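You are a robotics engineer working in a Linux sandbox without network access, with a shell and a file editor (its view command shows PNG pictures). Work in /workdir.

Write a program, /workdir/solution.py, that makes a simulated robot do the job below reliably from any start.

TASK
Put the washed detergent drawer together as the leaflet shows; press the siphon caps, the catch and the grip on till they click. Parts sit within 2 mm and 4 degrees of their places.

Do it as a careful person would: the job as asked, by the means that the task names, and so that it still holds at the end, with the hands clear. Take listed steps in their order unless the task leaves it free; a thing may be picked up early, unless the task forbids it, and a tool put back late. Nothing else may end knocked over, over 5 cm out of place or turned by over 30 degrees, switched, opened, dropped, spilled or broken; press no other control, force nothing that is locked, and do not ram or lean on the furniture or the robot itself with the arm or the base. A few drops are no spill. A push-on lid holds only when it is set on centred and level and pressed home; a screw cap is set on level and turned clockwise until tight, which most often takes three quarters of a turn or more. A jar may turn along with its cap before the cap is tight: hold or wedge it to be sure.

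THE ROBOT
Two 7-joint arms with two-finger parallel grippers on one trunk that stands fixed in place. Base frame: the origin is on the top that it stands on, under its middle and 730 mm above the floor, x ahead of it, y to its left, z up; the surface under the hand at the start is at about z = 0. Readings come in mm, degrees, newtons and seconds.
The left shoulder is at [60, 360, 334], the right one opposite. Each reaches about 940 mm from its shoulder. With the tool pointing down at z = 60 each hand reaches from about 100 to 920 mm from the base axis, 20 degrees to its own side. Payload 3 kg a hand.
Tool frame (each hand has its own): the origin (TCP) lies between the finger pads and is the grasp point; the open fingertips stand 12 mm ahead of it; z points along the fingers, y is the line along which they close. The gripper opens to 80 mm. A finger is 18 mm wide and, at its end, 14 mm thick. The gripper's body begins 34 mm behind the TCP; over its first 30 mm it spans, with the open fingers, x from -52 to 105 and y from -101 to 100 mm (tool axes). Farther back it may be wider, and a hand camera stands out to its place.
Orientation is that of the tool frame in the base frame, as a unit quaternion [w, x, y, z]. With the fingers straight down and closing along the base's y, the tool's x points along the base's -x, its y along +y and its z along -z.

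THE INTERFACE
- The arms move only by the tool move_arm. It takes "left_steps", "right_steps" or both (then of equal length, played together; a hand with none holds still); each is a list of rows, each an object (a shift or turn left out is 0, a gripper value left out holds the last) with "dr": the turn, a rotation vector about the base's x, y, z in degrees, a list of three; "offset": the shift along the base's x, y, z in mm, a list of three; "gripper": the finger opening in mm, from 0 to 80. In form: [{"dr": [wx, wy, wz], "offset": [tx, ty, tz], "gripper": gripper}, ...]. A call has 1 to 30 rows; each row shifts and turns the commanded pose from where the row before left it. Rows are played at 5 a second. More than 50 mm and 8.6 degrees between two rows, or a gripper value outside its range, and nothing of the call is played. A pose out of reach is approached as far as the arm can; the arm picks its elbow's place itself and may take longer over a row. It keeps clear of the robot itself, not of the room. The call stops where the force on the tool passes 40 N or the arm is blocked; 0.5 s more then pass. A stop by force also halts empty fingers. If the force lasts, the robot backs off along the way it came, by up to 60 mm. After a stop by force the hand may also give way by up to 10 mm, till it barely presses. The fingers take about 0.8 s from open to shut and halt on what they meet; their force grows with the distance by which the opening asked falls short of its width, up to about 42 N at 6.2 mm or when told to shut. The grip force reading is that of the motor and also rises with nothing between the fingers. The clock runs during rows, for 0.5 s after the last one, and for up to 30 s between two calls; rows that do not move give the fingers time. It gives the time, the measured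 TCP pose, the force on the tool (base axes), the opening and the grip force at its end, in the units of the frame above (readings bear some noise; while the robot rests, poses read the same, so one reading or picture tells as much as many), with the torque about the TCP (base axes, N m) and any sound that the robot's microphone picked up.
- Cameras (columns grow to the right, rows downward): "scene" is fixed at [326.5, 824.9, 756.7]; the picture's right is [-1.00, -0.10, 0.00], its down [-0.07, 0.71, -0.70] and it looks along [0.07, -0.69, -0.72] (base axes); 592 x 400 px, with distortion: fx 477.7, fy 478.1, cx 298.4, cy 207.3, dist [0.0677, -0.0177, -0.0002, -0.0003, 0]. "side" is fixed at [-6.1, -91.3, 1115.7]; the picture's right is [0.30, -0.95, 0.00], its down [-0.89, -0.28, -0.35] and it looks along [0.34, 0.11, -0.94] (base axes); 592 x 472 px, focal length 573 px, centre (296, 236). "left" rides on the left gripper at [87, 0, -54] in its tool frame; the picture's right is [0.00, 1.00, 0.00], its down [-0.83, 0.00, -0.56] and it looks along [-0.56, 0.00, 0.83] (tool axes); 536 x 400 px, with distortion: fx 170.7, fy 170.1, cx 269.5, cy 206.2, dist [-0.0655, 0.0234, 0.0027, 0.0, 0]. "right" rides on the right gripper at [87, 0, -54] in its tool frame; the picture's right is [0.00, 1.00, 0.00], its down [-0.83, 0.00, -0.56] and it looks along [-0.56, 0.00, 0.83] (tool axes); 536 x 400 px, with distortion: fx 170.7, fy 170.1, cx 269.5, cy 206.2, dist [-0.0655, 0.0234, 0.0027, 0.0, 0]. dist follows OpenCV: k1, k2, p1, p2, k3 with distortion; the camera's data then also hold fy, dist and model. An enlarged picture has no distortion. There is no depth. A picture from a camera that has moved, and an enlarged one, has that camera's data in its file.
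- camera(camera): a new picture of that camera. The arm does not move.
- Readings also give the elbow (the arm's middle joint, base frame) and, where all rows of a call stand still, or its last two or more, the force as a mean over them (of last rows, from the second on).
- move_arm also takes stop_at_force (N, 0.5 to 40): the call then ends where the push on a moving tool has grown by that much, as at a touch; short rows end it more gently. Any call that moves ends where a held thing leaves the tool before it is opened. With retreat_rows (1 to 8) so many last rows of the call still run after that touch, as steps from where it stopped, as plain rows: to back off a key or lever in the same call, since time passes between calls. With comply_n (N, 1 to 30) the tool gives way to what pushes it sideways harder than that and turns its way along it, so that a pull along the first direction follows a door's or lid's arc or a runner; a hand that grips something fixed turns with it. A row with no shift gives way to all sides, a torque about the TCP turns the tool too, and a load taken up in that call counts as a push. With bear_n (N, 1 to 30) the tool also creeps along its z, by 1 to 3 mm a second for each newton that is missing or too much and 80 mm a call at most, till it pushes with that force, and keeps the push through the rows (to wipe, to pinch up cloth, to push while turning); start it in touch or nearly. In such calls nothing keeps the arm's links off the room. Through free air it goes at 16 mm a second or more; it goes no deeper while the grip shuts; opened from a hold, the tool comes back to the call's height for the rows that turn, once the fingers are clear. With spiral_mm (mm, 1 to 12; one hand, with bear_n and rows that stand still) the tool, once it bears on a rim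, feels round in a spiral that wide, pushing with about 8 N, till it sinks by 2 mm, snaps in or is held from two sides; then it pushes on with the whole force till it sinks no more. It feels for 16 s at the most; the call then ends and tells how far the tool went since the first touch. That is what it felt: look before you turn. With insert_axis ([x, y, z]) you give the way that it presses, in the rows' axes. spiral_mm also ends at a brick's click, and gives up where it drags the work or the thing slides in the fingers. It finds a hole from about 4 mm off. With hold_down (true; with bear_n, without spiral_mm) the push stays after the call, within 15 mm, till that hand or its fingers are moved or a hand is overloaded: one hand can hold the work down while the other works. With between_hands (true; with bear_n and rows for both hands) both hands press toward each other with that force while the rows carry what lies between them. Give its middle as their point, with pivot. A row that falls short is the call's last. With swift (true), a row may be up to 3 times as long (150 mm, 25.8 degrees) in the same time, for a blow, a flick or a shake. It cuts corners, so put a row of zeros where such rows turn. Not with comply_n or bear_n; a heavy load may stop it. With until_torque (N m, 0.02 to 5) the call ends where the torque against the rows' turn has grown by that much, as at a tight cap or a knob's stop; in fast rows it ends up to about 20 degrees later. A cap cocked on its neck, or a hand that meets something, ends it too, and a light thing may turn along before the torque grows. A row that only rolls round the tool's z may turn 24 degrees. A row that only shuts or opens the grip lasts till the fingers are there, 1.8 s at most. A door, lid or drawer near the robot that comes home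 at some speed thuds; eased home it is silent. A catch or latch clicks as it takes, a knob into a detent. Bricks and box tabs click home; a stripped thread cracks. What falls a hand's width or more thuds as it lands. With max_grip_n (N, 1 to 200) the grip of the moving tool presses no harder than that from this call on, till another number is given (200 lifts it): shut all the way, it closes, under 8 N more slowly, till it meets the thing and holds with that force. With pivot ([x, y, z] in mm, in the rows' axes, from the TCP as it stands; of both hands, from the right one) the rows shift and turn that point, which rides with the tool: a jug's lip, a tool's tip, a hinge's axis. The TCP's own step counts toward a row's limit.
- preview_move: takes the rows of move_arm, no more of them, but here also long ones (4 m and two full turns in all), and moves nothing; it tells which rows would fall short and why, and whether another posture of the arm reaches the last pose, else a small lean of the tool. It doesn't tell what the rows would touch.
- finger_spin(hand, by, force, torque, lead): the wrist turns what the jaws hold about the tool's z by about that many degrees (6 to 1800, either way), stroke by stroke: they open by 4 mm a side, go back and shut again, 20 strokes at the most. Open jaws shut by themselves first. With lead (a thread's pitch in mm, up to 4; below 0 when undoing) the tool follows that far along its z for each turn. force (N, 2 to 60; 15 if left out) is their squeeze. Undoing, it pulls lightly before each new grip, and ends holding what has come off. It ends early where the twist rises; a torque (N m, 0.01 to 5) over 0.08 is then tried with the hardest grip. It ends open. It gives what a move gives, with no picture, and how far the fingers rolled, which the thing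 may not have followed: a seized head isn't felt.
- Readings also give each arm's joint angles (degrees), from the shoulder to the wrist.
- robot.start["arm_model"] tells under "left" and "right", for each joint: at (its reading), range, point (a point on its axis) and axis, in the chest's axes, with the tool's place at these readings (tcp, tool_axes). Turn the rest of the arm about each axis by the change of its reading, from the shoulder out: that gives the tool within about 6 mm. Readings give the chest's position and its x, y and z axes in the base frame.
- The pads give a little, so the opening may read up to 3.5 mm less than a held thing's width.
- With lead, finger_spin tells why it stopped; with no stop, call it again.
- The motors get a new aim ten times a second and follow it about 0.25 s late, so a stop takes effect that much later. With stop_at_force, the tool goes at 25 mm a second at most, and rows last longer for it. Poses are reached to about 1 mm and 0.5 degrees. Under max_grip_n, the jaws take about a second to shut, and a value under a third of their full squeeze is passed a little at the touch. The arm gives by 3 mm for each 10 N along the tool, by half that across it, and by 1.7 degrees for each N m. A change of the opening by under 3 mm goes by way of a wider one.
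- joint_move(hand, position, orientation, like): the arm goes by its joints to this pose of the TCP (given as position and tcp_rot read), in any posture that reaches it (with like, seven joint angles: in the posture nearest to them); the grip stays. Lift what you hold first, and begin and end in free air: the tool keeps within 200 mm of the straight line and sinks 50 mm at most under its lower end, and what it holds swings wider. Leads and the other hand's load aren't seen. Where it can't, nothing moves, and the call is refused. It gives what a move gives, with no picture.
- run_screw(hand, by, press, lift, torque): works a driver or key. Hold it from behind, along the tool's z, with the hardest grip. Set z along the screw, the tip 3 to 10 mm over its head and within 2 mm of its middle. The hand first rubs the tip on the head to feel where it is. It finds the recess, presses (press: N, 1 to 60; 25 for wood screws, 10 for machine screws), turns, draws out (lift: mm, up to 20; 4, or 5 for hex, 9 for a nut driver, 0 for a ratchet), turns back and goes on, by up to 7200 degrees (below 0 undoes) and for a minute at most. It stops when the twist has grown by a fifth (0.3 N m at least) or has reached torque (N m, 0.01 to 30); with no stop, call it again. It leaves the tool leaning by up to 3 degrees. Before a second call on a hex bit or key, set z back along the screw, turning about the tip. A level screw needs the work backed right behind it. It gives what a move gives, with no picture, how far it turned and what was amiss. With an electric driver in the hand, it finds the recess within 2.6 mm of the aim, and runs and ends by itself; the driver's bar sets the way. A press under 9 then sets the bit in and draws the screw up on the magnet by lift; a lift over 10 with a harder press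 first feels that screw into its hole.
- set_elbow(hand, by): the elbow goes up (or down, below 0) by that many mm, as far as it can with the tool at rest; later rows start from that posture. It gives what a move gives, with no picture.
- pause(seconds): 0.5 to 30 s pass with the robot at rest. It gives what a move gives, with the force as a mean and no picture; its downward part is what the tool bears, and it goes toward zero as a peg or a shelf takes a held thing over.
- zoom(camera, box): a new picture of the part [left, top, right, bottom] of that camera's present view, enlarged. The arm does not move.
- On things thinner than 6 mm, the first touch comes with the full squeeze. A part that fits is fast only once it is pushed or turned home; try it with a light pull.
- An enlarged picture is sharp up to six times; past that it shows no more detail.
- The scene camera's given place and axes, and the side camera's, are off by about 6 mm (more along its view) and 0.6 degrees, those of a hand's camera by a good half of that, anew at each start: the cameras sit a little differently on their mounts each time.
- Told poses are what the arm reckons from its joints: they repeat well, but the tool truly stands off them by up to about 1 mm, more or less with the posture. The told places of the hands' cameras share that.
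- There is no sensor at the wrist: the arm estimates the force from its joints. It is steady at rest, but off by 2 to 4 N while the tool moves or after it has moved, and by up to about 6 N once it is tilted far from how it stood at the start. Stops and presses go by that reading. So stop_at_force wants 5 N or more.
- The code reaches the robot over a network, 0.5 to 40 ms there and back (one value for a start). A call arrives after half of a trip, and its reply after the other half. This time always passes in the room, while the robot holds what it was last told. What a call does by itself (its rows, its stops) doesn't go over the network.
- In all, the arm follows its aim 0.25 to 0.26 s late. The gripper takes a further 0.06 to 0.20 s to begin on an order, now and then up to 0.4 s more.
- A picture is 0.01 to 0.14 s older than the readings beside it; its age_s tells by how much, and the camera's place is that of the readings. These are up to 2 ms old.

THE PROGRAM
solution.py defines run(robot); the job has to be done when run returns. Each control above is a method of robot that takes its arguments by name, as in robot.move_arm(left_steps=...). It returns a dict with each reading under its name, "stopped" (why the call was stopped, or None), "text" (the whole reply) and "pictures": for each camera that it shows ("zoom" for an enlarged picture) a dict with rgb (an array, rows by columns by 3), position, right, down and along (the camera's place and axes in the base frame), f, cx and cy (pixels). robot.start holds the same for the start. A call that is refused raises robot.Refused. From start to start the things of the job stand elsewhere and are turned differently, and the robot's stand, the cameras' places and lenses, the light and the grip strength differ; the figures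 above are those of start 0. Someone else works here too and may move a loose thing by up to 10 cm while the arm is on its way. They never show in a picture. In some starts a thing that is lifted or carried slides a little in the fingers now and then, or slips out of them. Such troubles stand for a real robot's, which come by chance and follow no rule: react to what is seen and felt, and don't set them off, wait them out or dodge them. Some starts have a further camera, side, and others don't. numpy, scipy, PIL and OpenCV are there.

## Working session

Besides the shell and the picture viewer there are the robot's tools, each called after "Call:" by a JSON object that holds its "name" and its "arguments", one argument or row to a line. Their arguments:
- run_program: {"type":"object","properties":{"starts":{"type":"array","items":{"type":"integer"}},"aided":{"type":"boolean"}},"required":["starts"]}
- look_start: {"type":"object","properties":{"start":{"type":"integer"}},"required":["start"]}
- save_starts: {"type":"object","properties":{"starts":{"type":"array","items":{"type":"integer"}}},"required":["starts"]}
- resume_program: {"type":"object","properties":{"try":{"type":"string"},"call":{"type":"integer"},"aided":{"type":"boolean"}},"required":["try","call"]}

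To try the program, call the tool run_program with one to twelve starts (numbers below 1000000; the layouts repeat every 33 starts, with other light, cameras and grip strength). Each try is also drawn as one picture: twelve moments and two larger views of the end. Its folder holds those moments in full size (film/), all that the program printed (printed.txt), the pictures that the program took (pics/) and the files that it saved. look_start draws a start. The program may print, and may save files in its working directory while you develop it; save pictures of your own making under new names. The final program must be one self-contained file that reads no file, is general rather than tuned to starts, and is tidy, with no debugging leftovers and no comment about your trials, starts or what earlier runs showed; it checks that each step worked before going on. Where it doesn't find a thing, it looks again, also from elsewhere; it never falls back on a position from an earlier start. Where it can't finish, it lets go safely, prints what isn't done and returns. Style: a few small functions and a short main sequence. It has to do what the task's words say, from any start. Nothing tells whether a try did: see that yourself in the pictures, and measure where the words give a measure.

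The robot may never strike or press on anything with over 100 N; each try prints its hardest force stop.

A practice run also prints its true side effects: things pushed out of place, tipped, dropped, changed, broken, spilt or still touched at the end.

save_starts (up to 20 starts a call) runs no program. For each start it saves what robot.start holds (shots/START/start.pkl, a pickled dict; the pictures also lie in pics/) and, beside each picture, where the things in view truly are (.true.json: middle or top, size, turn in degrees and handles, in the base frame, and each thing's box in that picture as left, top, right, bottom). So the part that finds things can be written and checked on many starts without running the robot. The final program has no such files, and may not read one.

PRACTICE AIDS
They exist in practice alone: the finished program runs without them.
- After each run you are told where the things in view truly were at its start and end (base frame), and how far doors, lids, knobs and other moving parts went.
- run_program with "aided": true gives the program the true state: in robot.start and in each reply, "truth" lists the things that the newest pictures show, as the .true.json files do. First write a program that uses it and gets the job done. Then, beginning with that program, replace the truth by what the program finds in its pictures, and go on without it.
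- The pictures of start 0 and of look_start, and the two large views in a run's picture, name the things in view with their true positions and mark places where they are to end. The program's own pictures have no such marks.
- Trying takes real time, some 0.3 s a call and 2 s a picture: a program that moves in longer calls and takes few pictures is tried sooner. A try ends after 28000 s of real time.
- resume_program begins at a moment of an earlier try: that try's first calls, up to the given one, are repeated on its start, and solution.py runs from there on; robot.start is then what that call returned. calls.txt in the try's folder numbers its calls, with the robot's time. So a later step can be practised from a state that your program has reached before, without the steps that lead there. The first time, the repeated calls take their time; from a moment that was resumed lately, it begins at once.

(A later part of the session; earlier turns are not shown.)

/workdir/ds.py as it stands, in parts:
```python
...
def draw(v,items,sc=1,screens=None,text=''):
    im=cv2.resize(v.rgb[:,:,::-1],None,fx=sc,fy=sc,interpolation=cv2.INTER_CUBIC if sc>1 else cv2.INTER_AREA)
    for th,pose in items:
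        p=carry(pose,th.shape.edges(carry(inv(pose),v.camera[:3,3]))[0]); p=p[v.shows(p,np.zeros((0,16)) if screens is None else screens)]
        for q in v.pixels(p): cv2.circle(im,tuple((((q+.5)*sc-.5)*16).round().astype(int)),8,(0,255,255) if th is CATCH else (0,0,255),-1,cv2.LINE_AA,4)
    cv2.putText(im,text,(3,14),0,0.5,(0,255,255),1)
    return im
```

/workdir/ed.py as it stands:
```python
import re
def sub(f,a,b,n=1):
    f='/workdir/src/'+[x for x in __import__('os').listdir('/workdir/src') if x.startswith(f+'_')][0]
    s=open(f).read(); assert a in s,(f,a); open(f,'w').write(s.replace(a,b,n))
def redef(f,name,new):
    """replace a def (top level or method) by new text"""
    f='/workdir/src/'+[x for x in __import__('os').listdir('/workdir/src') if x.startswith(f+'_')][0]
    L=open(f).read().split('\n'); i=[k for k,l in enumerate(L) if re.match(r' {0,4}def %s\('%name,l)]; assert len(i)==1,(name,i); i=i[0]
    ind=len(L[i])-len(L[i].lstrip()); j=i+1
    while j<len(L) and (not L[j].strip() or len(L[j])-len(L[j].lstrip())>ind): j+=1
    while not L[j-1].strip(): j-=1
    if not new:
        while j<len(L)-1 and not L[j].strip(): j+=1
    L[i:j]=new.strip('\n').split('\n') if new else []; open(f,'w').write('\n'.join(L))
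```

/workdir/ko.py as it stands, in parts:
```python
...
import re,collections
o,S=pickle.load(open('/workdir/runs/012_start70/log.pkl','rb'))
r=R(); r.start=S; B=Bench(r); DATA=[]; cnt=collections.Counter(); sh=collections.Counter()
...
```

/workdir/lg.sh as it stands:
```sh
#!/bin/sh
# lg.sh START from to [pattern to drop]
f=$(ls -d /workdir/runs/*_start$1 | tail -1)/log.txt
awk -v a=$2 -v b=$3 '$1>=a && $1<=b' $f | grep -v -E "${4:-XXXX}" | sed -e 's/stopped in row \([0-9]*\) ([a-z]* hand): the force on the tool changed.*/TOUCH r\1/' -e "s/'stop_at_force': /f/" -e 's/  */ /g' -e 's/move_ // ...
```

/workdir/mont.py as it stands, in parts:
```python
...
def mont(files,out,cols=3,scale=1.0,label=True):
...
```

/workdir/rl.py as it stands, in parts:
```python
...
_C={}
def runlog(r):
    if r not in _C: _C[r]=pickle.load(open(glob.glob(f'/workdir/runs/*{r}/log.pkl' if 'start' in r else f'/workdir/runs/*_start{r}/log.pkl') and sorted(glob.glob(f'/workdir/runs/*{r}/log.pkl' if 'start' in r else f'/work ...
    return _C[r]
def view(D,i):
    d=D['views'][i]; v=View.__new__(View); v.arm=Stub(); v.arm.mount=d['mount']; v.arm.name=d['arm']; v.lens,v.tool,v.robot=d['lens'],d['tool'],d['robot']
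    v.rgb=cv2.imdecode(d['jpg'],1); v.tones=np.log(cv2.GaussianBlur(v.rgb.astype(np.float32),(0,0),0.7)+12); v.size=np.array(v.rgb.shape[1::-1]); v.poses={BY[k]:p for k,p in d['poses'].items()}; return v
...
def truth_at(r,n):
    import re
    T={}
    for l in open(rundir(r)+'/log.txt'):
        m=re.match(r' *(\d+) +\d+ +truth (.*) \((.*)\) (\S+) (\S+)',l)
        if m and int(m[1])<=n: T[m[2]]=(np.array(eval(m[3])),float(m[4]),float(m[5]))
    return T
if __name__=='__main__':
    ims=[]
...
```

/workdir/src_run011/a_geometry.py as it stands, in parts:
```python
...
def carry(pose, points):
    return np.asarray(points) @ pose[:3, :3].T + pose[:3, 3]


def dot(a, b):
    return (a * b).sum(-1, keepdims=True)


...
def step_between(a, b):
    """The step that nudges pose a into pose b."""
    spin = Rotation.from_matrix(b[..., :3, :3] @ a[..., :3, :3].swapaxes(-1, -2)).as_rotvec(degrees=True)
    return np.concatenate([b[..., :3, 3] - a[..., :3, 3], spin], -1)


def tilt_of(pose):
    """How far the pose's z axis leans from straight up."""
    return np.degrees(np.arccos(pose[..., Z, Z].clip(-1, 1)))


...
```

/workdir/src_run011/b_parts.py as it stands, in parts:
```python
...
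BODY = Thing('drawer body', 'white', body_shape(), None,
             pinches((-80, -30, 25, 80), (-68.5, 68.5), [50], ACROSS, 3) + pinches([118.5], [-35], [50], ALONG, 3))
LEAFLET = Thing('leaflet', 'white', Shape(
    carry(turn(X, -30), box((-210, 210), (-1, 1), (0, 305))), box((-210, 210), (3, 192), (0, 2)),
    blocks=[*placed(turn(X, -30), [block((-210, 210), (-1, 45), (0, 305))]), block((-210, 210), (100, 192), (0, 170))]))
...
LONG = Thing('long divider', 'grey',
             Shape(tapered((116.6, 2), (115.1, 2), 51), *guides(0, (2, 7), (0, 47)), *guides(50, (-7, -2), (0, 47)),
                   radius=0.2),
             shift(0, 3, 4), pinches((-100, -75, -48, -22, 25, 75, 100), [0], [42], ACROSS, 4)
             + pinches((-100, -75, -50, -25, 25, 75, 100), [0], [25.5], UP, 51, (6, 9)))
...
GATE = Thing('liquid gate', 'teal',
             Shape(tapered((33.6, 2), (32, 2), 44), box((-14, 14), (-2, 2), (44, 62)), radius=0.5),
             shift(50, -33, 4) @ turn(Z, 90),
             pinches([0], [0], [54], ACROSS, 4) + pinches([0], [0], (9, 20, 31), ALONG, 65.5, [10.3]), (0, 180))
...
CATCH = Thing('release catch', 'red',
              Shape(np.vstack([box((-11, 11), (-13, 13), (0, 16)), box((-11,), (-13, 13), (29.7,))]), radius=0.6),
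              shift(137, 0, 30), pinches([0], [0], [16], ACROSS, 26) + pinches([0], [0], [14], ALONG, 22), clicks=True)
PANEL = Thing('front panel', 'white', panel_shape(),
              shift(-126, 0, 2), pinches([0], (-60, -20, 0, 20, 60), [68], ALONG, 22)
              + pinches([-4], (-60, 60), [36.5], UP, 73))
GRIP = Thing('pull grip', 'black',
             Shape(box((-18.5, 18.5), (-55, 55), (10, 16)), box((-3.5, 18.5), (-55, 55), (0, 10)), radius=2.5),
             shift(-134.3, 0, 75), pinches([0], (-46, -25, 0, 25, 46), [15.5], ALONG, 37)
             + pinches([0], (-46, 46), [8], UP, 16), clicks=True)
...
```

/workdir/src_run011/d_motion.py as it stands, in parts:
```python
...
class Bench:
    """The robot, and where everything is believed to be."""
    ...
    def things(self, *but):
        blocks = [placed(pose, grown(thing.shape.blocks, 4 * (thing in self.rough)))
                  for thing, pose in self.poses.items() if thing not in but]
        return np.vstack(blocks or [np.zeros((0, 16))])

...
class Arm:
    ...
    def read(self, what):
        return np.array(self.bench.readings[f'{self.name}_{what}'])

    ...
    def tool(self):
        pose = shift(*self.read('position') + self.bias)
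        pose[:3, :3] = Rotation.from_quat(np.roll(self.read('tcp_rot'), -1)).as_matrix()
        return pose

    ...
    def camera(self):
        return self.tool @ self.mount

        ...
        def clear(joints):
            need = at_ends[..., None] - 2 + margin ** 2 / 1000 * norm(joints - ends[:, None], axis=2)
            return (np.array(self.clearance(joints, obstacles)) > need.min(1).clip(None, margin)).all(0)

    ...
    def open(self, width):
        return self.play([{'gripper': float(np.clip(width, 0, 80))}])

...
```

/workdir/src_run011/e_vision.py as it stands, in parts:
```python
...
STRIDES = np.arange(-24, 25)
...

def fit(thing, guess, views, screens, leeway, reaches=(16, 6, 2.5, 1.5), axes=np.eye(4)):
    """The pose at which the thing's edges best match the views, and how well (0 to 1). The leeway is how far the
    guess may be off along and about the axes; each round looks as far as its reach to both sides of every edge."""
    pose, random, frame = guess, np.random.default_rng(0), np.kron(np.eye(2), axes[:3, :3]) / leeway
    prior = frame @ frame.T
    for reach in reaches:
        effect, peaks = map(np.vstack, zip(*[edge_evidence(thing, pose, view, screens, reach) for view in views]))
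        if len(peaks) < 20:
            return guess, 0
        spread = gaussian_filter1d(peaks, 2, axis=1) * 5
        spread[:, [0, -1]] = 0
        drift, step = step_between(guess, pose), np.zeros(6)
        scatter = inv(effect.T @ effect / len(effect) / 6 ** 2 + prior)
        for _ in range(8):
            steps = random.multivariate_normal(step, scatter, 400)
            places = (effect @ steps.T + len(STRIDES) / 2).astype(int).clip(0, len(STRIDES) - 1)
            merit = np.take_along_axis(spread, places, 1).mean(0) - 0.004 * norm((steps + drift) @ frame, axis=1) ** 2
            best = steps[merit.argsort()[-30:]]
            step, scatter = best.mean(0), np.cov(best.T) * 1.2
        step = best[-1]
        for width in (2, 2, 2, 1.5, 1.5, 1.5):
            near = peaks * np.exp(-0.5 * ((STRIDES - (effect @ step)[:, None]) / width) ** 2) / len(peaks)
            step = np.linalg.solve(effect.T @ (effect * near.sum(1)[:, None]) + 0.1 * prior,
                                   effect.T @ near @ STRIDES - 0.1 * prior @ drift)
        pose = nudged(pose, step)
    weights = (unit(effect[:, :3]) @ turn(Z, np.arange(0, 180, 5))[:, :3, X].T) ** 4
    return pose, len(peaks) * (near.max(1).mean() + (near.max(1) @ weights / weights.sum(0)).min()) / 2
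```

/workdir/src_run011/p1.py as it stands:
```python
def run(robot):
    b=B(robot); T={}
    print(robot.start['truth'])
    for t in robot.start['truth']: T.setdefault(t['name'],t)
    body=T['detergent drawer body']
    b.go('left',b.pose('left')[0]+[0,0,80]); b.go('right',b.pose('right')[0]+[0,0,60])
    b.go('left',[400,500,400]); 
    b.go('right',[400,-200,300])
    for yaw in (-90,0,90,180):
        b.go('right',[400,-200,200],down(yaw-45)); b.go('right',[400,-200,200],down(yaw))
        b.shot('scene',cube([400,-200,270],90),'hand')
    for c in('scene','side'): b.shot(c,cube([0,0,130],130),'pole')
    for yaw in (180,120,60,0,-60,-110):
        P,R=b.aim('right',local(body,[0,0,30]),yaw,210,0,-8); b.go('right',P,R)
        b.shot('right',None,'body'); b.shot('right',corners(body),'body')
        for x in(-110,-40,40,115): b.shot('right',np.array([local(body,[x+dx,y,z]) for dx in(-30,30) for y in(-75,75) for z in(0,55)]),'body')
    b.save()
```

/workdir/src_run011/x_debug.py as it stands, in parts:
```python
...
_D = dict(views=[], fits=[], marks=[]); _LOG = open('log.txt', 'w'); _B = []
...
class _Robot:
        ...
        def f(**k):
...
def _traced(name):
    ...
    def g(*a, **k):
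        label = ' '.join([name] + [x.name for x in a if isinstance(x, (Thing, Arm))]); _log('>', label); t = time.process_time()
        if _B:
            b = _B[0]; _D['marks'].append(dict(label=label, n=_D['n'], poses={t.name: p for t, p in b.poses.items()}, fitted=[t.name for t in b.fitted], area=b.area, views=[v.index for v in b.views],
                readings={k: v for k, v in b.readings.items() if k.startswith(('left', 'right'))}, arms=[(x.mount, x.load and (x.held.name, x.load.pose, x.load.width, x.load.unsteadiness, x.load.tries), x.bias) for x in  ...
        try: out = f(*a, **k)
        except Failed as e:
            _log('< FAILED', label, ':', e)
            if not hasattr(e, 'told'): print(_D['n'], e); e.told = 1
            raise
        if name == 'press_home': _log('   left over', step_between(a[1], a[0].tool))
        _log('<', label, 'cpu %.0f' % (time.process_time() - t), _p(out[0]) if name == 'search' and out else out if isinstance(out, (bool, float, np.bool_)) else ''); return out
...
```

```bash
cd /workdir && echo 87; ./lg.sh 87 107 126 'XX' 230 | sed 's/hand out of reach, approached as far as the arm can//' | grep -v -E "go l joint"; echo 92;  ./lg.sh 92 170 243 'joint|truth (long|short|deter)| fit .* match 0.[012]' 150 | head -50
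```

```text
87
 107 209 truth short divider (230.0, 157.0, 114.0) -178.0 11
 108 210 REFUSED joint_move it found no way there; nothing moved
 109 210 truth short divider (217.0, 146.0, 111.0) 179.0 8
 109 210 go l 1 [-13.2 -10. -2.4] -> [219.7, 144.1, 127.7] F [2.1, -0.2, 0.7] w 3.6 
 110 211 REFUSED joint_move it found no way there; nothing moved
 111 211 REFUSED joint_move it found no way there; nothing moved
 112 211 truth short divider (204.0, 135.0, 113.0) 175.0 4
 112 211 go l 1 [-13.7 -10.8 1.2] -> [205.9, 133.3, 129.7] F [1.6, -0.7, 0.8] w 3.6 
 113 212 REFUSED joint_move it found no way there; nothing moved
 114 212 truth short divider (197.0, 125.0, 111.0) 174.0 2
 114 212 go l 2 [-13.9 -15.3 -3.3] -> [198.2, 124.2, 127.7] F [2.2, 0.4, 1.4] w 3.6 left : row 2 (row 2: the arm would meet the robot's body; short by 8.0 mm and 2.0 degrees)
 114 213 > aim left
 115 213 go r joint -> [115.6, 30.1, 368.6] F [0.9, -0.3, 1.0] w 80.0 
 117 216 fit 26 view 26 drawer body match 0.50 moved [ 0.8 -0.3 0.1 -0.1 0. -0.1] [158.8 122.1 0.1] yaw -97.7 tilt 0.1
 118 216 go r joint -> [320.6, -359.8, 659.4] F [-0.2, -0.2, 0.0] w 80.0 
 119 219 fit 27 view 27 drawer body match 0.48 moved [-0.4 -0.8 -0.6 -0. 0. 0. ] [158.4 121.3 -0.6] yaw -97.7 tilt 0.0
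 120 219 < aim left cpu 2 
 121 219 truth short divider (196.0, 123.0, 107.0) 173.0 1
 121 219 approach l 4 [ -3. -7.2 -12.8] {f12} -> [197.9, 122.4, 123.7] F [0.0, -0.4, 0.5] w 3.6 left : row 2 (row 2: the arm would meet the robot's body; short by 3.0 mm and 0.0 d
 122 221 approach l 4 [ -2.6 -5.4 -18.2] {f12} -> [197.9, 122.4, 123.7] F [0.1, -0.4, 0.3] w 3.6 left : row 1 (row 1: the arm would meet the robot's body; short by 5.0 mm and 0.0 
 123 221 approach l 6 [ -2.6 -5.4 -25.2] {f12} -> [197.9, 122.4, 123.7] F [0.2, -0.5, 0.5] w 3.6 left : row 1 (row 1: the arm would meet the robot's body; short by 4.0 mm and 0.0 
 123 222 > press_home left
 124 222 press_home l 28 [ 0. 0. -86.2] {f8} -> [197.9, 122.4, 123.7] F [0.2, -0.5, 0.4] w 3.6 left : row 1 (row 1: the arm would meet the robot's body; short by 3.0 mm and 0.0 de
 125 223 truth short divider (196.0, 123.0, 103.0) 174.0 1
 125 223 feel_around l 29 [0. 0. 0.] {'bear_n': 6, 'insert_axis': [0, 0, -1]} -> [197.9, 122.4, 119.5] F [0.8, -1.0, 0.6] w 3.6 left : row 3 (row 3: the arm would meet the robot's
 126 224 press_home l 28 [ 0. 0. -82.] {f8} -> [197.8, 122.4, 119.6] F [0.4, -1.2, 0.8] w 3.6 
92
 172 338 fit 42 view 35 drawer body match 0.55 moved [-1.4 -2.2 -0.1 -0. 0.1 -0.2] [283.3 182.8 -0.1] yaw 179.3 tilt 0.1
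 172 338 fit 43 view 34 short divider match 0.74 moved [-0.1 0.2 3.6 -0.2 -1.4 -0.1] [282.7 147. 7.5] yaw 89.2 tilt 1.3
 176 344 fit 44 view 37 drawer body match 0.59 moved [ 1. -0.8 0.4 0. 0.1 0.1] [284.3 182. 0.4] yaw 179.4 tilt 0.1
 176 344 fit 45 view 36 short divider match 0.73 moved [-0.4 0.2 0.4 -0.3 1.2 0. ] [283.5 146.2 4.8] yaw 89.4 tilt 1.3
 176 344 < looks_seated short divider cpu 2 True
 176 344 < insert left cpu 4 
 176 344 < assemble short divider cpu 10 
 176 344 > assemble liquid gate
 176 344 > next_move liquid gate
 176 344 > inspect liquid gate
 183 358 fit 46 view 38 liquid gate match 0.44 moved [-2.9 1.5 -0.7 -0.2 0.3 -5.1] [287.4 525.1 5.3] yaw 90.1 tilt 0.4
 183 358 fit 47 view 38 liquid gate match 0.40 moved [ 0.2 0.5 -0.2 -0. 0.3 -0.2] [287.8 525.6 5.8] yaw 90.0 tilt 0.3
 183 358 < inspect liquid gate cpu 1 True
 183 358 < next_move liquid gate cpu 5 
 183 358 > pick left
 191 366 go l 1 [ 1.8 -4.2 -8. ] -> [261.6, 559.4, 172.0] F [0.4, -1.2, 0.7] w 79.6 
 193 367 go l 1 [ 3.6 -4.1 -10.3] -> [264.6, 556.0, 161.6] F [0.8, 0.2, -0.1] w 79.6 
 197 368 go l 1 [ 1. -4.9 -4.2] -> [265.9, 551.1, 156.8] F [0.2, 0.9, 0.1] w 79.6 
 199 369 go l 1 [ 3.8 -5.4 -8.6] -> [269.2, 545.4, 147.9] F [0.3, -0.2, 0.2] w 79.6 
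 202 370 go l 1 [ 2.7 -4.6 -1.2] -> [272.5, 541.2, 147.7] F [0.5, 0.5, -1.1] w 79.6 
 204 371 go l 2 [ 15.3 -16.9 -28.4] -> [287.9, 524.4, 119.3] F [-0.2, 0.3, -0.2] w 79.6 
 205 372 fit 48 view 39 liquid gate match 0.32 moved [-0. 4.9 0.1 -0. 0. -0.3] [287.6 530.1 6.1] yaw 89.8 tilt 0.0
 206 372 grab l 1 [0 0 0] -> [287.6, 524.2, 119.0] F [-0.1, 0.4, -0.5] w 20.2 
 207 373 approach l 6 [ -0.2 5.2 -28.5] {f12} -> [288.1, 528.8, 90.6] F [0.7, -0.1, -0.3] w 20.2 
 208 375 approach l 4 [ -0.7 0.6 -18.1] {f12} -> [287.1, 530.0, 76.8] F [0.3, 0.6, 0.0] w 20.2 left hand out of reach, approached as far as the arm ca
 209 376 approach l 4 [ 0.3 -0.6 -16.3] {f12} -> [287.0, 530.1, 76.8] F [0.2, 0.2, 0.0] w 20.2 left hand out of reach, approached as far as the arm ca
 210 377 truth liquid gate (288.0, 525.0, 37.0) -90.0 1
 210 377 grab l 1 [0 0 0] -> [287.0, 530.1, 76.8] F [0.3, -0.1, -0.1] w 2.9 
 211 378 truth liquid gate (287.0, 525.0, 82.0) -90.0 0
 211 378 pick l 5 [ 0. 0. 45.] -> [287.2, 529.9, 121.7] F [0.8, 0.6, -1.7] w 2.9 
 211 380 < pick left cpu 0 
 211 380 > next_move liquid gate
 211 380 < next_move liquid gate cpu 1 
 211 380 > set_down left
 212 380 truth liquid gate (374.0, 526.0, 142.0) -61.0 22
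 213 383 truth liquid gate (436.0, 248.0, 169.0) -51.0 43
 214 386 truth liquid gate (499.0, -134.0, 152.0) -82.0 8
 215 387 truth liquid gate (550.0, -179.0, 63.0) -90.0 0
 216 388 truth liquid gate (550.0, -181.0, 31.0) -90.0 1
 216 388 set_down l 19 [ -0.6 -1.1 -36.7] {f6} -> [550.5, -175.5, 70.9] F [0.1, -0.8, 1.3] w 2.9 TOUCH r19
 217 393 truth liquid gate (548.0, -181.0, 31.0) -90.0 4
 217 393 release l 1 [0 0 0] -> [549.7, -176.3, 70.7] F [1.6, -0.6, 0.3] w 12.8 
 218 395 truth liquid gate (521.0, -181.0, 2.0) -90.0 90
 218 395 release l 5 [ 0.3 -0.1 60. ] -> [549.7, -176.0, 131.0] F [0.7, 0.1, -0.2] w 80.0 
 218 397 < set_down left cpu 1 
 218 397 > next_move liquid gate
 218 397 > inspect liquid gate
 225 407 < inspect liquid gate cpu 2 False
 225 407 > look_around
 241 433 < look_around cpu 2 
```

```bash
cd /workdir && cat > t_s.py <<'E'
from rl import *
ims=[]
for r,i,k in (('92',48,'guess'),('92',47,'pose'),('70',49,'guess')):
    D=runlog(r); f=D['fits'][i]; v=view(D,f['view'])
    ims.append(draw(v,[(GATE,f[k])],1,f['screens'],r))
mont(ims,'pics/m.png',3,1)
E
python3 t_s.py
```

```text
Traceback (most recent call last):
  File "/workdir/t_s.py", line 4, in <module>
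    D=runlog(r); f=D['fits'][i]; v=view(D,f['view'])
                   ~^^^^^^^^
TypeError: tuple indices must be integers or slices, not str
```

View /workdir/pics/m.png

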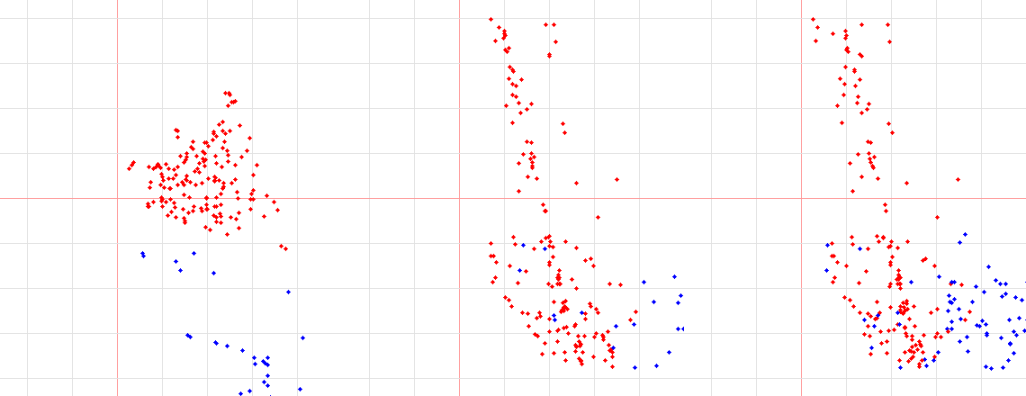

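```bash
cd /workdir && mv runs/012_start70 runs/012_probe70 && sed -i 's/012_start70/012_probe70/' ko.py && python3 t_s.py
```

```text
(no output)
```

View /workdir/pics/m.png

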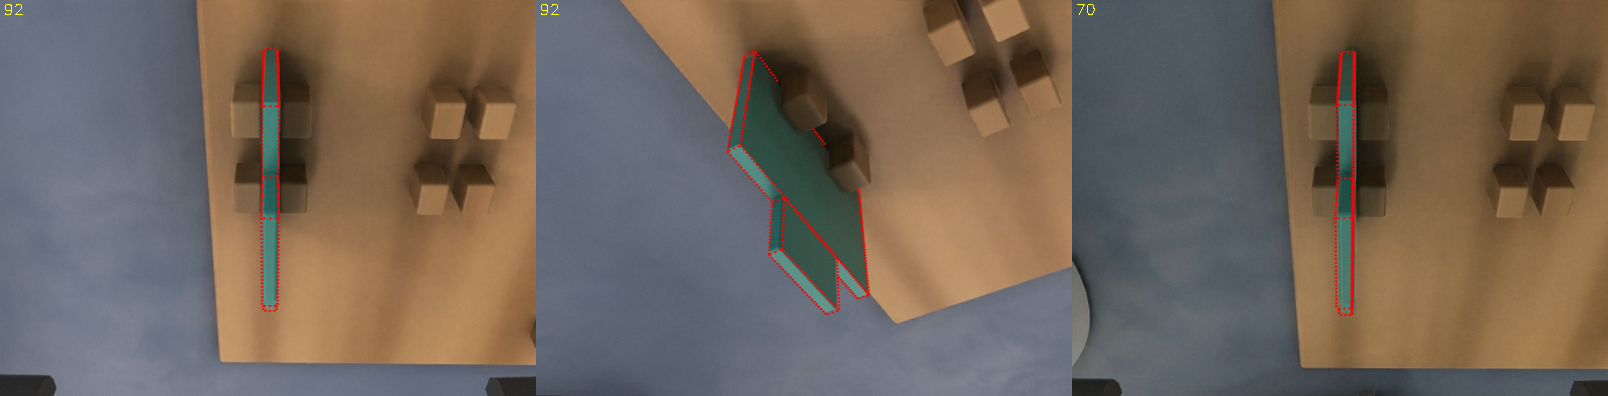

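```bash
cd /workdir && cat > t_fit.py <<'E'
from rl import *
import rl,collections
from multiprocessing import Pool
def make(power,pw):
    src=open('src/e_vision.py').read(); src=src[src.index('def fit('):]
    src=src.replace("        spread = gaussian","        leverage = dot(effect @ inv(effect.T @ effect / len(effect) + 20 * prior), effect) ** %s\n        plain = peaks\n        peaks = peaks * leverage / leverage.mean()\n        spread = gaussian"%power).replace('0.004',str(pw))
    src=src.replace("    weights = (unit","    near = near / leverage * leverage.mean()\n    weights = (unit")
    g=dict(vars(rl)); exec(src,g); return g['fit']
VAR={'old':make(0,.004),'p.5':make(.5,.004),'p1':make(1,.004),'p1 .015':make(1,.015),'p0 .015':make(0,.015)}
def one(r):
    D=runlog(r); out=[]
    for i,f in enumerate(D['fits']):
        kind={(8,3,1.5,1):'grab',(10,4,2,1.5):'body'}.get(f['a'][1] if len(f['a'])>1 else 0) or (len(f['a'])>1 and len(f['a'][1])==5 and f['a'][1][1]==16 and 'insp')
        if not kind: continue
        th=BY[f['thing']]; T=truth_at(r,D['views'][f['view']]['n']); name={'drawer body':'detergent drawer body'}.get(th.name,th.name)
        if name not in T or norm(T[name][0]-carry(f['guess'],th.shape.middle))>(12 if kind=='insp' else 6) or th is LEAFLET: continue
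        if kind=='insp' and (tilt_of(f['guess'])>5 or th in (BODY,PANEL,GRIP,CATCH,LONG)): continue
        if sum(o[0]==kind and o[1]==th.name for o in out)>=(6 if kind=='body' else 2): continue
        v=view(D,f['view']); res=[]
        for k,fn in VAR.items():
            p,m=fn(th,f['guess'],[v],f['screens'],*f['a']); res.append((norm((carry(p,th.shape.middle)-T[name][0])[:2]),m))
        out.append((kind,th.name,r,i,res))
    rl._C.clear(); return out
if __name__=='__main__':
    runs=[os.path.basename(d) for d in sorted(glob.glob('runs/01[01]_start*'))]
    A=sum(Pool(2).map(one,runs),[]); G=collections.defaultdict(list)
    for k,n,r,i,res in A: G[k,n].append(res)
    print(list(VAR))
    for k,v in sorted(G.items()):
        v=np.array(v); print(k,len(v),'mean',v[...,0].mean(0),'>3',(v[...,0]>3).sum(0),'match',v[...,1].mean(0),'min',v[...,1].min(0))
E
time python3 t_fit.py
```

```text
['old', 'p.5', 'p1', 'p1 .015', 'p0 .015']
('body', 'drawer body') 100 mean [1.04 1.04 1.03 1.03 1.04] >3 [0 0 0 0 0] match [0.48 0.48 0.48 0.48 0.48] min [0.34 0.34 0.34 0.34 0.34]
('grab', 'drawer body') 5 mean [1.5  1.45 1.42 1.45 1.5 ] >3 [0 0 0 0 0] match [0.5  0.49 0.49 0.48 0.5 ] min [0.46 0.46 0.46 0.44 0.47]
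('grab', 'filling cover') 14 mean [1.09 1.09 1.09 1.09 1.09] >3 [0 0 0 0 0] match [0.79 0.79 0.79 0.79 0.79] min [0.7  0.71 0.7  0.7  0.7 ]
('grab', 'front panel') 14 mean [1.04 1.05 1.07 1.08 1.05] >3 [0 0 0 0 0] match [0.39 0.39 0.4  0.4  0.39] min [0.33 0.33 0.34 0.34 0.33]
('grab', 'liquid gate') 17 mean [3.71 2.24 0.98 1.   2.92] >3 [12  5  0  1  9] match [0.32 0.39 0.47 0.46 0.35] min [0.23 0.29 0.37 0.37 0.28]
('grab', 'long divider') 22 mean [0.91 0.92 0.93 0.94 0.93] >3 [0 0 0 0 0] match [0.57 0.59 0.6  0.6  0.59] min [0.36 0.47 0.46 0.48 0.36]
('grab', 'pull grip') 12 mean [1.44 1.44 1.39 1.35 1.16] >3 [0 0 0 0 0] match [0.48 0.48 0.47 0.47 0.48] min [0.37 0.37 0.38 0.4  0.4 ]
('grab', 'release catch') 19 mean [1.1  1.11 1.09 1.08 1.11] >3 [0 0 0 0 0] match [0.52 0.52 0.51 0.51 0.52] min [0.39 0.4  0.42 0.42 0.39]
('grab', 'short divider') 17 mean [2.52 2.18 1.06 0.99 2.21] >3 [6 4 0 0 5] match [0.4  0.47 0.56 0.56 0.41] min [0.26 0.29 0.43 0.46 0.28]
('insp', 'filling cover') 15 mean [1.31 1.31 1.3  1.3  1.32] >3 [0 0 0 0 0] match [0.66 0.66 0.66 0.66 0.66] min [0.51 0.52 0.52 0.52 0.51]
('insp', 'liquid gate') 17 mean [1.15 1.04 0.99 1.03 1.18] >3 [0 0 0 0 0] match [0.49 0.5  0.5  0.49 0.49] min [0.4  0.44 0.42 0.42 0.4 ]
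('insp', 'short divider') 17 mean [1.   1.   0.97 0.85 0.81] >3 [0 0 0 0 0] match [0.58 0.59 0.6  0.6  0.58] min [0.45 0.46 0.45 0.47 0.46]
real	3m41.405s
user	6m36.565s
sys	0m16.098s
```

```bash
cd /workdir && cat > e1.py <<'E'
from ed import *
sub('e','''        spread = gaussian_filter1d(peaks, 2, axis=1) * 5
''','''        rarity = dot(effect @ inv(effect.T @ effect / len(effect) + 20 * prior), effect)
        rarity /= rarity.sum()          # the few edges that fix a direction count as much as the many that fix another
        spread = gaussian_filter1d(peaks, 2, axis=1) * 5 * rarity
''')
sub('e',"np.take_along_axis(spread, places, 1).mean(0) - 0.004","np.take_along_axis(spread, places, 1).sum(0) - 0.005")
sub('e','''            near = peaks * np.exp(-0.5 * ((STRIDES - (effect @ step)[:, None]) / width) ** 2) / len(peaks)
            step = np.linalg.solve(effect.T @ (effect * near.sum(1)[:, None]) + 0.1 * prior,
                                   effect.T @ near @ STRIDES - 0.1 * prior @ drift)
''','''            near = peaks * np.exp(-0.5 * ((STRIDES - (effect @ step)[:, None]) / width) ** 2)
            step = np.linalg.solve(effect.T @ (effect * dot(near, rarity)) + 0.1 * prior,
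                                   effect.T @ (near * rarity) @ STRIDES - 0.1 * prior @ drift)
''')
sub('e',"return pose, len(peaks) * (near","return pose, (near")
sub('x',"if not hasattr(e, 'told'): print(_D['n'], e); e.told = 1","if not hasattr(e, 'told'):\n                e.told = 1; _D[str(e)] = _D.get(str(e), 0) + 1\n                if _D[str(e)] < 4: print(_D['n'], e)")
E
python3 e1.py; P='truth (long|short|deter|liq|fill|front|pull|siph|leaf)|next_move|REFUSED'; echo 76; ./lg.sh 76 259 269 "$P" 130;  ./lg.sh 76 310 319 "$P" 130; echo 78; ./lg.sh 78 300 307 "$P" 130;  ./lg.sh 78 316 320 "$P" 130; echo 85;  ./lg.sh 85 308 314 "$P" 130
```

```text
76
 259 474 fit 125 view 60 release catch match 0.48 moved [ 1.9 2.2 -0.1 0.3 -0.1 0.1] [ 284.6 -442.7 -0.1] yaw 109.3 tilt 0.3
 260 474 grab r 1 [0 0 0] -> [282.7, -444.5, 75.2] F [-0.7, 0.2, -0.3] w 42.1 
 261 475 approach r 6 [ 1.3 2.5 -29.1] {f12} -> [283.3, -442.6, 46.3] F [0.0, 0.2, 0.5] w 42.1 
 262 476 approach r 4 [ 0.7 0.7 -18.2] {f12} -> [284.7, -441.6, 28.5] F [-0.2, -0.4, 0.5] w 42.1 
 263 478 approach r 3 [ -0.7 -0.3 -12.4] {f12} -> [284.6, -442.3, 16.2] F [-0.8, -0.8, 0.3] w 42.1 
 264 479 truth release catch (285.0, -443.0, 15.0) 109.0 0
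 264 479 grab r 1 [0 0 0] -> [284.6, -442.3, 16.2] F [-0.9, -0.1, 0.2] w 25.9 
 265 480 truth release catch (284.0, -442.0, 48.0) 109.0 0
 265 480 pick r 4 [ 0. 0. 33.] -> [283.9, -441.6, 49.1] F [0.1, 0.2, -0.9] w 25.7 
 265 482 < pick right cpu 0 
 265 482 > insert right
 267 482 truth release catch (330.0, -436.0, 15.0) 108.0 0
 267 482 go r joint -> [399.4, -393.2, 49.6] F [-0.6, -0.7, -0.1] w 0.0 stopped (right hand): the held thing left the tool; the co
 268 484 go r pause {'seconds': 0.5} -> [399.3, -393.3, 49.5] F [-1.1, -0.5, 0.1] w 0.0 
 269 485 go r 1 [0 0 0] -> [399.3, -393.3, 49.4] F [-1.4, -0.5, 0.0] w 79.9 
 269 486 < FAILED insert right : the release catch slipped out of the fingers
 269 486 > inspect release catch
 310 586 fit 290 view 68 release catch match 0.44 moved [ 1.4 2.8 -0.3 0.2 -0. -0. ] [ 330.7 -435.5 -0.3] yaw 107.8 tilt 0.2
 311 586 grab r 1 [0 0 0] -> [329.0, -438.0, 74.8] F [-0.2, -1.0, 0.9] w 41.9 
 312 587 approach r 6 [ 1.2 2.6 -28.6] {f12} -> [330.3, -435.8, 46.5] F [0.3, -0.5, -0.2] w 41.9 
 313 589 approach r 4 [ -0.1 0.5 -18.3] {f12} -> [329.9, -435.9, 27.4] F [-0.1, 0.3, 0.8] w 41.9 
 314 590 approach r 3 [ 0.3 0.7 -11.2] {f12} -> [330.3, -434.7, 17.1] F [0.0, 0.1, 0.9] w 41.9 
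 315 592 truth release catch (331.0, -436.0, 15.0) 108.0 0
 315 592 grab r 1 [0 0 0] -> [330.3, -434.6, 17.0] F [-0.1, -0.1, 0.7] w 25.9 
 316 593 truth release catch (331.0, -436.0, 48.0) 108.0 0
 316 593 pick r 4 [ 0. 0. 33.] -> [330.1, -434.7, 49.7] F [-0.6, -0.5, 0.4] w 25.9 
 316 594 < pick right cpu 0 
 316 594 > insert right
 317 594 truth release catch (472.0, -320.0, 74.0) 105.0 17
 317 594 go r joint -> [471.0, -318.6, 75.5] F [0.4, 0.2, 0.2] w 25.9 
 318 596 truth release catch (517.0, -153.0, 14.0) -117.0 90
 318 596 go r joint -> [506.8, -193.2, 125.8] F [1.4, -1.3, 0.2] w 0.0 heard: thud
 319 598 truth release catch (516.0, -154.0, 13.0) -118.0 90
 319 598 go r 1 [0 0 0] -> [506.7, -193.3, 125.4] F [1.0, -0.3, 0.7] w 79.9 
 319 599 < FAILED insert right : the release catch slipped out of the fingers
 319 599 > inspect release catch
78
 300 507 fit 119 view 70 release catch match 0.47 moved [-0.3 -0.1 -0.2 0.1 -0.1 0. ] [ 479.1 -309.2 -0.2] yaw 90.3 tilt 0.1
 301 507 grab l 1 [0 0 0] -> [479.4, -308.9, 72.9] F [0.0, -0.8, 0.3] w 37.8 
 302 509 approach l 6 [ -0.4 -0.5 -29.4] {f12} -> [478.3, -309.4, 42.5] F [0.4, -1.2, 0.9] w 37.8 
 303 510 approach l 4 [ 0.8 0.1 -17. ] {f12} -> [479.0, -309.5, 26.2] F [1.1, -0.5, -0.4] w 37.8 
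 304 512 approach l 3 [ 0.1 0.2 -12.7] {f12} -> [479.6, -309.3, 13.8] F [0.3, -1.2, -0.1] w 37.8 
 305 513 truth release catch (477.0, -310.0, 16.0) 90.0 0
 305 513 grab l 1 [0 0 0] -> [479.6, -309.4, 13.7] F [-0.1, -2.3, 0.1] w 21.6 
 306 514 truth release catch (470.0, -304.0, 15.0) 87.0 0
 306 514 pick l 4 [ 0. 0. 33.] -> [479.2, -309.1, 46.6] F [-0.3, -2.0, -0.5] w 0.0 
 307 515 pick l 1 [0 0 0] -> [479.3, -309.1, 46.6] F [-0.9, -2.0, -0.5] w 79.8 
 307 517 < FAILED pick left : the release catch slipped out of the fingers
 307 517 > inspect release catch
 316 533 truth release catch (470.0, -304.0, 15.0) 87.0 1
 316 533 grab l 1 [0 0 0] -> [471.7, -303.9, 14.2] F [-0.1, -0.6, -0.1] w 21.6 
 317 534 truth release catch (470.0, -304.0, 48.0) 87.0 1
 317 534 pick l 4 [ 0. 0. 33.] -> [471.4, -304.0, 47.2] F [-0.4, -1.8, -1.0] w 21.6 
 317 536 < pick left cpu 0 
 317 536 > set_down left
 318 536 truth release catch (432.0, -299.0, 15.0) 79.0 0
 318 536 go l joint -> [285.9, -227.8, 47.4] F [-1.5, -2.3, -1.0] w 0.0 stopped (left hand): the held thing left the tool; the com
 319 540 go r pause {'seconds': 0.5} -> [321.5, -360.1, 658.9] F [0.1, 0.2, -1.6] w 79.5 
 320 541 go l 1 [0 0 0] -> [287.7, -227.9, 47.1] F [-0.7, -1.5, -0.1] w 80.1 
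 320 542 < FAILED set_down left : the release catch slipped out of the fingers
 320 542 > inspect release catch
85
 308 586 approach r 4 [ -4. 1.4 -17.6] {f12} -> [318.8, -189.6, 27.1] F [3.1, 1.4, -0.2] w 42.0 
 309 587 approach r 3 [ -2.9 0.2 -11.5] {f12} -> [315.8, -189.7, 15.5] F [1.2, 0.0, -0.4] w 42.0 
 310 588 grab r 1 [0 0 0] -> [315.8, -189.6, 15.6] F [0.6, -0.1, -0.4] w 25.8 
 311 590 truth release catch (317.0, -190.0, 48.0) 162.0 0
 311 590 pick r 4 [ 0. 0. 33.] -> [315.7, -189.6, 48.7] F [-0.4, -0.4, -1.6] w 25.8 
 311 591 < pick right cpu 0 
 311 591 > insert right
 312 591 truth release catch (351.0, -177.0, 11.0) 24.0 90
 312 591 go r joint -> [306.7, -16.8, 109.4] F [3.2, 1.2, -1.8] w 0.0 stopped (right hand): the held thing left the tool; the comm
 313 594 go r pause {'seconds': 0.5} -> [307.0, -17.3, 109.3] F [3.3, 1.1, -0.4] w 0.0 
 314 595 go r 1 [0 0 0] -> [306.9, -17.3, 109.2] F [3.3, 1.1, -0.7] w 79.8 
 314 596 < FAILED insert right : the release catch slipped out of the fingers
 314 596 > inspect release catch
```

```bash
cd /workdir && P='truth (long|short|fill|front|pull|siph|leaf|rele)|next_move|REFUSED|go [lr] joint'; ./lg.sh 78 126 164 "$P" 140 | head -60; grep -E "truth (long|deter)" runs/011_start78/log.txt | awk '$1>80 && $1<150' | cut -c1-90 | tail -12
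```

```text
 126 246 truth liquid gate (309.0, -25.0, 118.0) -112.0 0
 126 248 > aim right
 130 252 fit 33 view 34 drawer body match 0.49 moved [ 2.2 -0.8 -0.2 0. 0. 0.6] [273.7 17.5 -0.2] yaw -21.7 tilt 0.0
 132 255 truth liquid gate (308.0, -25.0, 118.0) -112.0 0
 133 257 fit 34 view 35 drawer body match 0.45 moved [-1.8 1. -0.4 -0. 0. -0.6] [271.9 18.4 -0.4] yaw -22.2 tilt 0.0
 134 257 < aim right cpu 2 
 135 257 truth liquid gate (307.0, -30.0, 106.0) -112.0 2
 135 257 approach r 3 [ -1.8 -6.2 -12.6] {f12} -> [303.3, -37.7, 127.9] F [0.9, -0.8, -1.6] w 3.6 
 136 259 truth liquid gate (308.0, -30.0, 96.0) -112.0 2
 136 259 approach r 2 [ 0.7 0.2 -9.2] {f12} -> [304.4, -37.2, 118.4] F [1.0, 2.3, -1.5] w 3.6 
 137 260 truth liquid gate (307.0, -30.0, 90.0) -112.0 2
 137 260 approach r 2 [-0.4 -0.3 -6.7] {f12} -> [304.3, -37.2, 112.3] F [1.0, 2.4, -1.0] w 3.6 
 137 261 > press_home right
 138 261 truth liquid gate (307.0, -30.0, 84.0) -112.0 3
 138 261 press_home r 28 [ 0. 0. -61.6] {f8} -> [304.2, -37.0, 106.2] F [0.9, 0.6, -1.1] w 3.6 TOUCH r6
 139 262 truth detergent drawer body (286.0, 13.0, 28.0) -22.0 0
 139 262 truth liquid gate (308.0, -29.0, 84.0) -112.0 4
 139 262 feel_around r 29 [0. 0. 0.] {'bear_n': 6, 'insert_axis': [0, 0, -1]} -> [304.8, -36.7, 105.4] F [-0.2, 0.9, 5.5] w 3.6 
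 140 269 truth liquid gate (308.0, -29.0, 84.0) -112.0 5
 140 269 press_home r 28 [ 0. 0. -54.7] {f8} -> [304.8, -37.0, 105.2] F [0.5, 0.5, -2.3] w 3.6 TOUCH r3
 141 270 truth detergent drawer body (289.0, 15.0, 28.0) -21.0 0
 141 270 truth liquid gate (309.0, -28.0, 82.0) -113.0 8
 141 270 feel_around r 29 [ 0. -0. 0.] {'bear_n': 6, 'insert_axis': [0, 0, -1]} -> [305.1, -36.4, 102.4] F [1.0, -0.4, 3.8] w 3.6 
 142 276 truth detergent drawer body (289.0, 17.0, 28.0) -21.0 0
 142 276 truth liquid gate (309.0, -28.0, 81.0) -112.0 11
 142 276 press_home r 26 [ 0. 0. -51.7] {f8} -> [304.5, -37.5, 101.1] F [0.7, 1.9, -0.7] w 3.6 TOUCH r3
 143 277 truth detergent drawer body (297.0, 17.0, 28.0) -19.0 0
 143 277 truth liquid gate (309.0, -26.0, 68.0) -113.0 15
 143 277 feel_around r 29 [0. 0. 0.] {'bear_n': 6, 'insert_axis': [0, 0, -1]} -> [304.6, -37.2, 87.1] F [1.7, -0.8, 4.6] w 3.6 
 144 284 truth detergent drawer body (296.0, 17.0, 28.0) -19.0 0
 144 284 truth liquid gate (309.0, -26.0, 68.0) -112.0 15
 144 284 press_home r 19 [ 0. 0. -36.4] {f8} -> [304.6, -37.3, 86.7] F [1.8, 1.3, 1.1] w 3.6 TOUCH r3
 144 285 < FAILED press_home right : the liquid gate did not go in
 145 285 truth detergent drawer body (295.0, 17.0, 28.0) -19.0 0
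 145 285 truth liquid gate (308.0, -27.0, 121.0) -112.0 15
 145 285 insert r 11 [ 0. 0. 53.] -> [303.3, -37.8, 140.0] F [1.9, 0.3, -1.4] w 3.6 
 145 287 < FAILED insert right : the liquid gate did not go in
 145 287 > insert right
 146 287 truth liquid gate (309.0, -25.0, 121.0) -112.0 15
 146 288 > aim right
 150 293 fit 35 view 38 drawer body match 0.42 moved [11.1 3.4 -0.2 -0. -0.1 3.4] [283. 21.9 -0.2] yaw -18.8 tilt 0.1
 152 296 truth liquid gate (308.0, -25.0, 121.0) -112.0 15
 153 298 fit 36 view 39 drawer body match 0.48 moved [-1.7 1.1 -0.3 0.1 -0. -0.7] [281.2 22.9 -0.3] yaw -19.5 tilt 0.1
 154 298 < FAILED aim right : the liquid gate is not held as it should be
 154 298 < FAILED insert right : the liquid gate is not held as it should be
 154 298 > insert right
 155 298 truth liquid gate (320.0, -19.0, 121.0) -109.0 15
 155 300 > aim right
 159 305 fit 37 view 42 drawer body match 0.42 moved [ 1.8 -1.5 -0.1 -0. -0.1 0.6] [283. 21.4 -0.1] yaw -19.0 tilt 0.1
 162 310 fit 38 view 43 drawer body match 0.46 moved [-2.2 1. -0.4 0. -0. -0.6] [280.9 22.4 -0.4] yaw -19.5 tilt 0.0
 163 310 < FAILED aim right : the liquid gate is not held as it should be
 163 310 < FAILED insert right : the liquid gate is not held as it should be
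 163 310 > set_down right
 164 310 truth liquid gate (299.0, -54.0, 141.0) -161.0 27
 108   215    truth detergent drawer body (286.0, 12.0, 28.0) -22.0 0
 108   215    truth long divider (274.0, 21.0, 30.0) -22.0 0
 139   262    truth detergent drawer body (286.0, 13.0, 28.0) -22.0 0
 141   270    truth detergent drawer body (289.0, 15.0, 28.0) -21.0 0
 141   270    truth long divider (277.0, 24.0, 30.0) -21.0 1
 142   276    truth detergent drawer body (289.0, 17.0, 28.0) -21.0 0
 142   276    truth long divider (277.0, 24.0, 30.0) -21.0 0
 143   277    truth detergent drawer body (297.0, 17.0, 28.0) -19.0 0
 143   277    truth long divider (285.0, 24.0, 30.0) -19.0 1
 144   284    truth detergent drawer body (296.0, 17.0, 28.0) -19.0 0
 145   285    truth detergent drawer body (295.0, 17.0, 28.0) -19.0 0
 145   285    truth long divider (283.0, 24.0, 30.0) -19.0 0
```

```bash
cd /workdir && cat > t_aim.py <<'E'
from rl import *
import rl,collections
from multiprocessing import Pool
LEE=[(3,2,5,.7,3,.7),(2,2,5,.7,1,.7),(1,2,5,.5,.5,.5)]
def one(r):
    D=runlog(r); F=D['fits']; out=[]
    for k,m in enumerate(D['marks']):
        if not m['label'].startswith('aim'): continue
        ld=m['arms'][m['label'].endswith('right')][1]; th=BY[ld[0]]
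        if ld[4]>1: continue
        vs=[i for i,v in enumerate(D['views']) if m['n']<v['n']<=D['marks'][k+1]['n']]
        if len(vs) not in(2,4): continue
        def body(i):
            f=[f for f in F if f['view']==i][0]; return fit(BODY,f['guess'],[view(D,i)],f['screens'],*f['a'])[0]
        v=view(D,vs[-1]); b=body(vs[-2]); views=[v]; ang=0
        if len(vs)==4: s=view(D,vs[0]); s.tool=b@inv(body(vs[1]))@s.tool; views=[s,v]; ang=np.degrees(np.arccos(s.camera[:3,2]@v.camera[:3,2]))
        T=truth_at(r,D['views'][vs[-1]]['n']); name=th.name if th.name in T else 'siphon cap'
        B=Bench.__new__(Bench); B.poses=v.poses; B.rough=set(); res=[]
        for lee in LEE:
            g=v.tool@ld[1]; p,mt=fit(th,g,views,B.things(th),lee,(14,6,2.5,1.5,1),v.tool)
            e=(carry(p,th.shape.middle)-carry(b,BODY.shape.middle))-(T[name][0]-T['detergent drawer body'][0])
            st=step_between(inv(v.tool)@g,inv(v.tool)@p); res.append([*(e@p[:3,:3]),st[4],st[3],mt])
        out.append((th.name,r,ang,T[name][2],res))
    rl._C.clear(); return out
if __name__=='__main__':
    runs=[os.path.basename(d) for d in sorted(glob.glob('runs/%s_start*'%sys.argv[1]))]
    A=sum(Pool(2).map(one,runs),[]); G=collections.defaultdict(list)
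    for n,r,ang,t,res in A:
        res=np.array(res)
        if abs(res[0,:3]).max()<30: G[n].append(res)
        if 1.6<abs(res[1,:2]).max()<30 or res[1,5]<.27: print(n,r[-2:],'%.0f'%ang,t,*res.round(1)[:2])
    for k,v in G.items():
        v=np.array(v); print(k[:12],len(v),*np.sqrt((v[...,:5]**2).mean(0)).round(1),v[...,5].min(0))
E
time python3 t_aim.py 011
```

```text
front panel 68 0 1.0 [-0.3 -0.7  0.1 -0.7 -0.6  0.3] [-0.3 -1.  -0.  -0.5 -0.5  0.2]
pull grip 68 0 2.0 [ 0.5 -2.1 -0.5 -1.4  0.1  0.4] [ 0.6 -1.6 -1.5  0.9 -0.1  0.4]
liquid gate 76 90 0.0 [-1.4  0.1  0.7  1.4  0.1  0.4] [-2.5 -0.3 -0.1  0.5  0.5  0.3]
front panel 76 0 0.0 [ 0.3 -1.6  0.3 -0.5 -0.4  0.4] [ 0.3 -1.6  0.2 -0.5 -0.3  0.4]
short divider 78 93 0.0 [ 0.1  0.   1.9  1.9 -0.3  0.4] [ 2.4  0.1  1.9  0.1 -0.3  0.3]
long divider 84 53 0.0 [-1.9 -0.3  0.5  0.1 -0.4  0.5] [-1.9 -0.2  0.5  0.1 -0.4  0.5]
release catch 85 0 0.0 [ 1.1  0.5 11.8 -1.6 -0.1  0.3] [ 1.   0.6 10.9 -0.4 -0.1  0.3]
long divider 11 [0.9 0.7 0.8 1.  0.6] [0.9 0.6 0.8 1.  0.6] [0.8 0.6 1.9 0.2 0.4] [0.41 0.4  0.25]
short divide 11 [0.7 0.6 0.9 1.1 0.6] [1.  0.6 0.9 0.9 0.6] [1.5 0.5 1.4 0.5 0.4] [0.38 0.31 0.19]
liquid gate 9 [0.9 0.5 0.7 1.3 0.4] [1.2 0.6 0.9 1.1 0.5] [2.  0.5 1.2 0.4 0.3] [0.34 0.33 0.26]
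blue siphon  8 [0.6 0.7 0.5 0.2 0.2] [0.6 0.7 0.5 0.2 0.2] [0.6 0.7 0.5 0.2 0.2] [0.38 0.4  0.38]
green siphon 8 [0.5 0.5 0.3 0.2 0.2] [0.5 0.5 0.3 0.2 0.2] [0.5 0.5 0.3 0.1 0.1] [0.33 0.33 0.34]
filling cove 8 [0.6 0.4 0.6 0.2 0.1] [0.5 0.4 0.6 0.2 0.1] [0.5 0.4 0.6 0.1 0.1] [0.48 0.48 0.48]
release catc 8 [0.6 0.5 4.3 1.5 0.2] [0.7 0.5 4.  1.  0.2] [0.7 0.5 4.6 0.9 0.1] [0.26 0.25 0.25]
front panel 7 [0.9 1.4 0.8 1.4 0.3] [0.8 1.1 0.7 0.9 0.2] [0.8 1.3 1.3 0.4 0.2] [0.28 0.25 0.24]
pull grip 7 [0.8 1.1 0.4 0.8 0.2] [0.9 1.  0.7 0.6 0.2] [0.8 0.8 0.4 0.6 0.1] [0.35 0.39 0.28]
real	0m57.510s
user	1m34.321s
sys	0m3.144s
```

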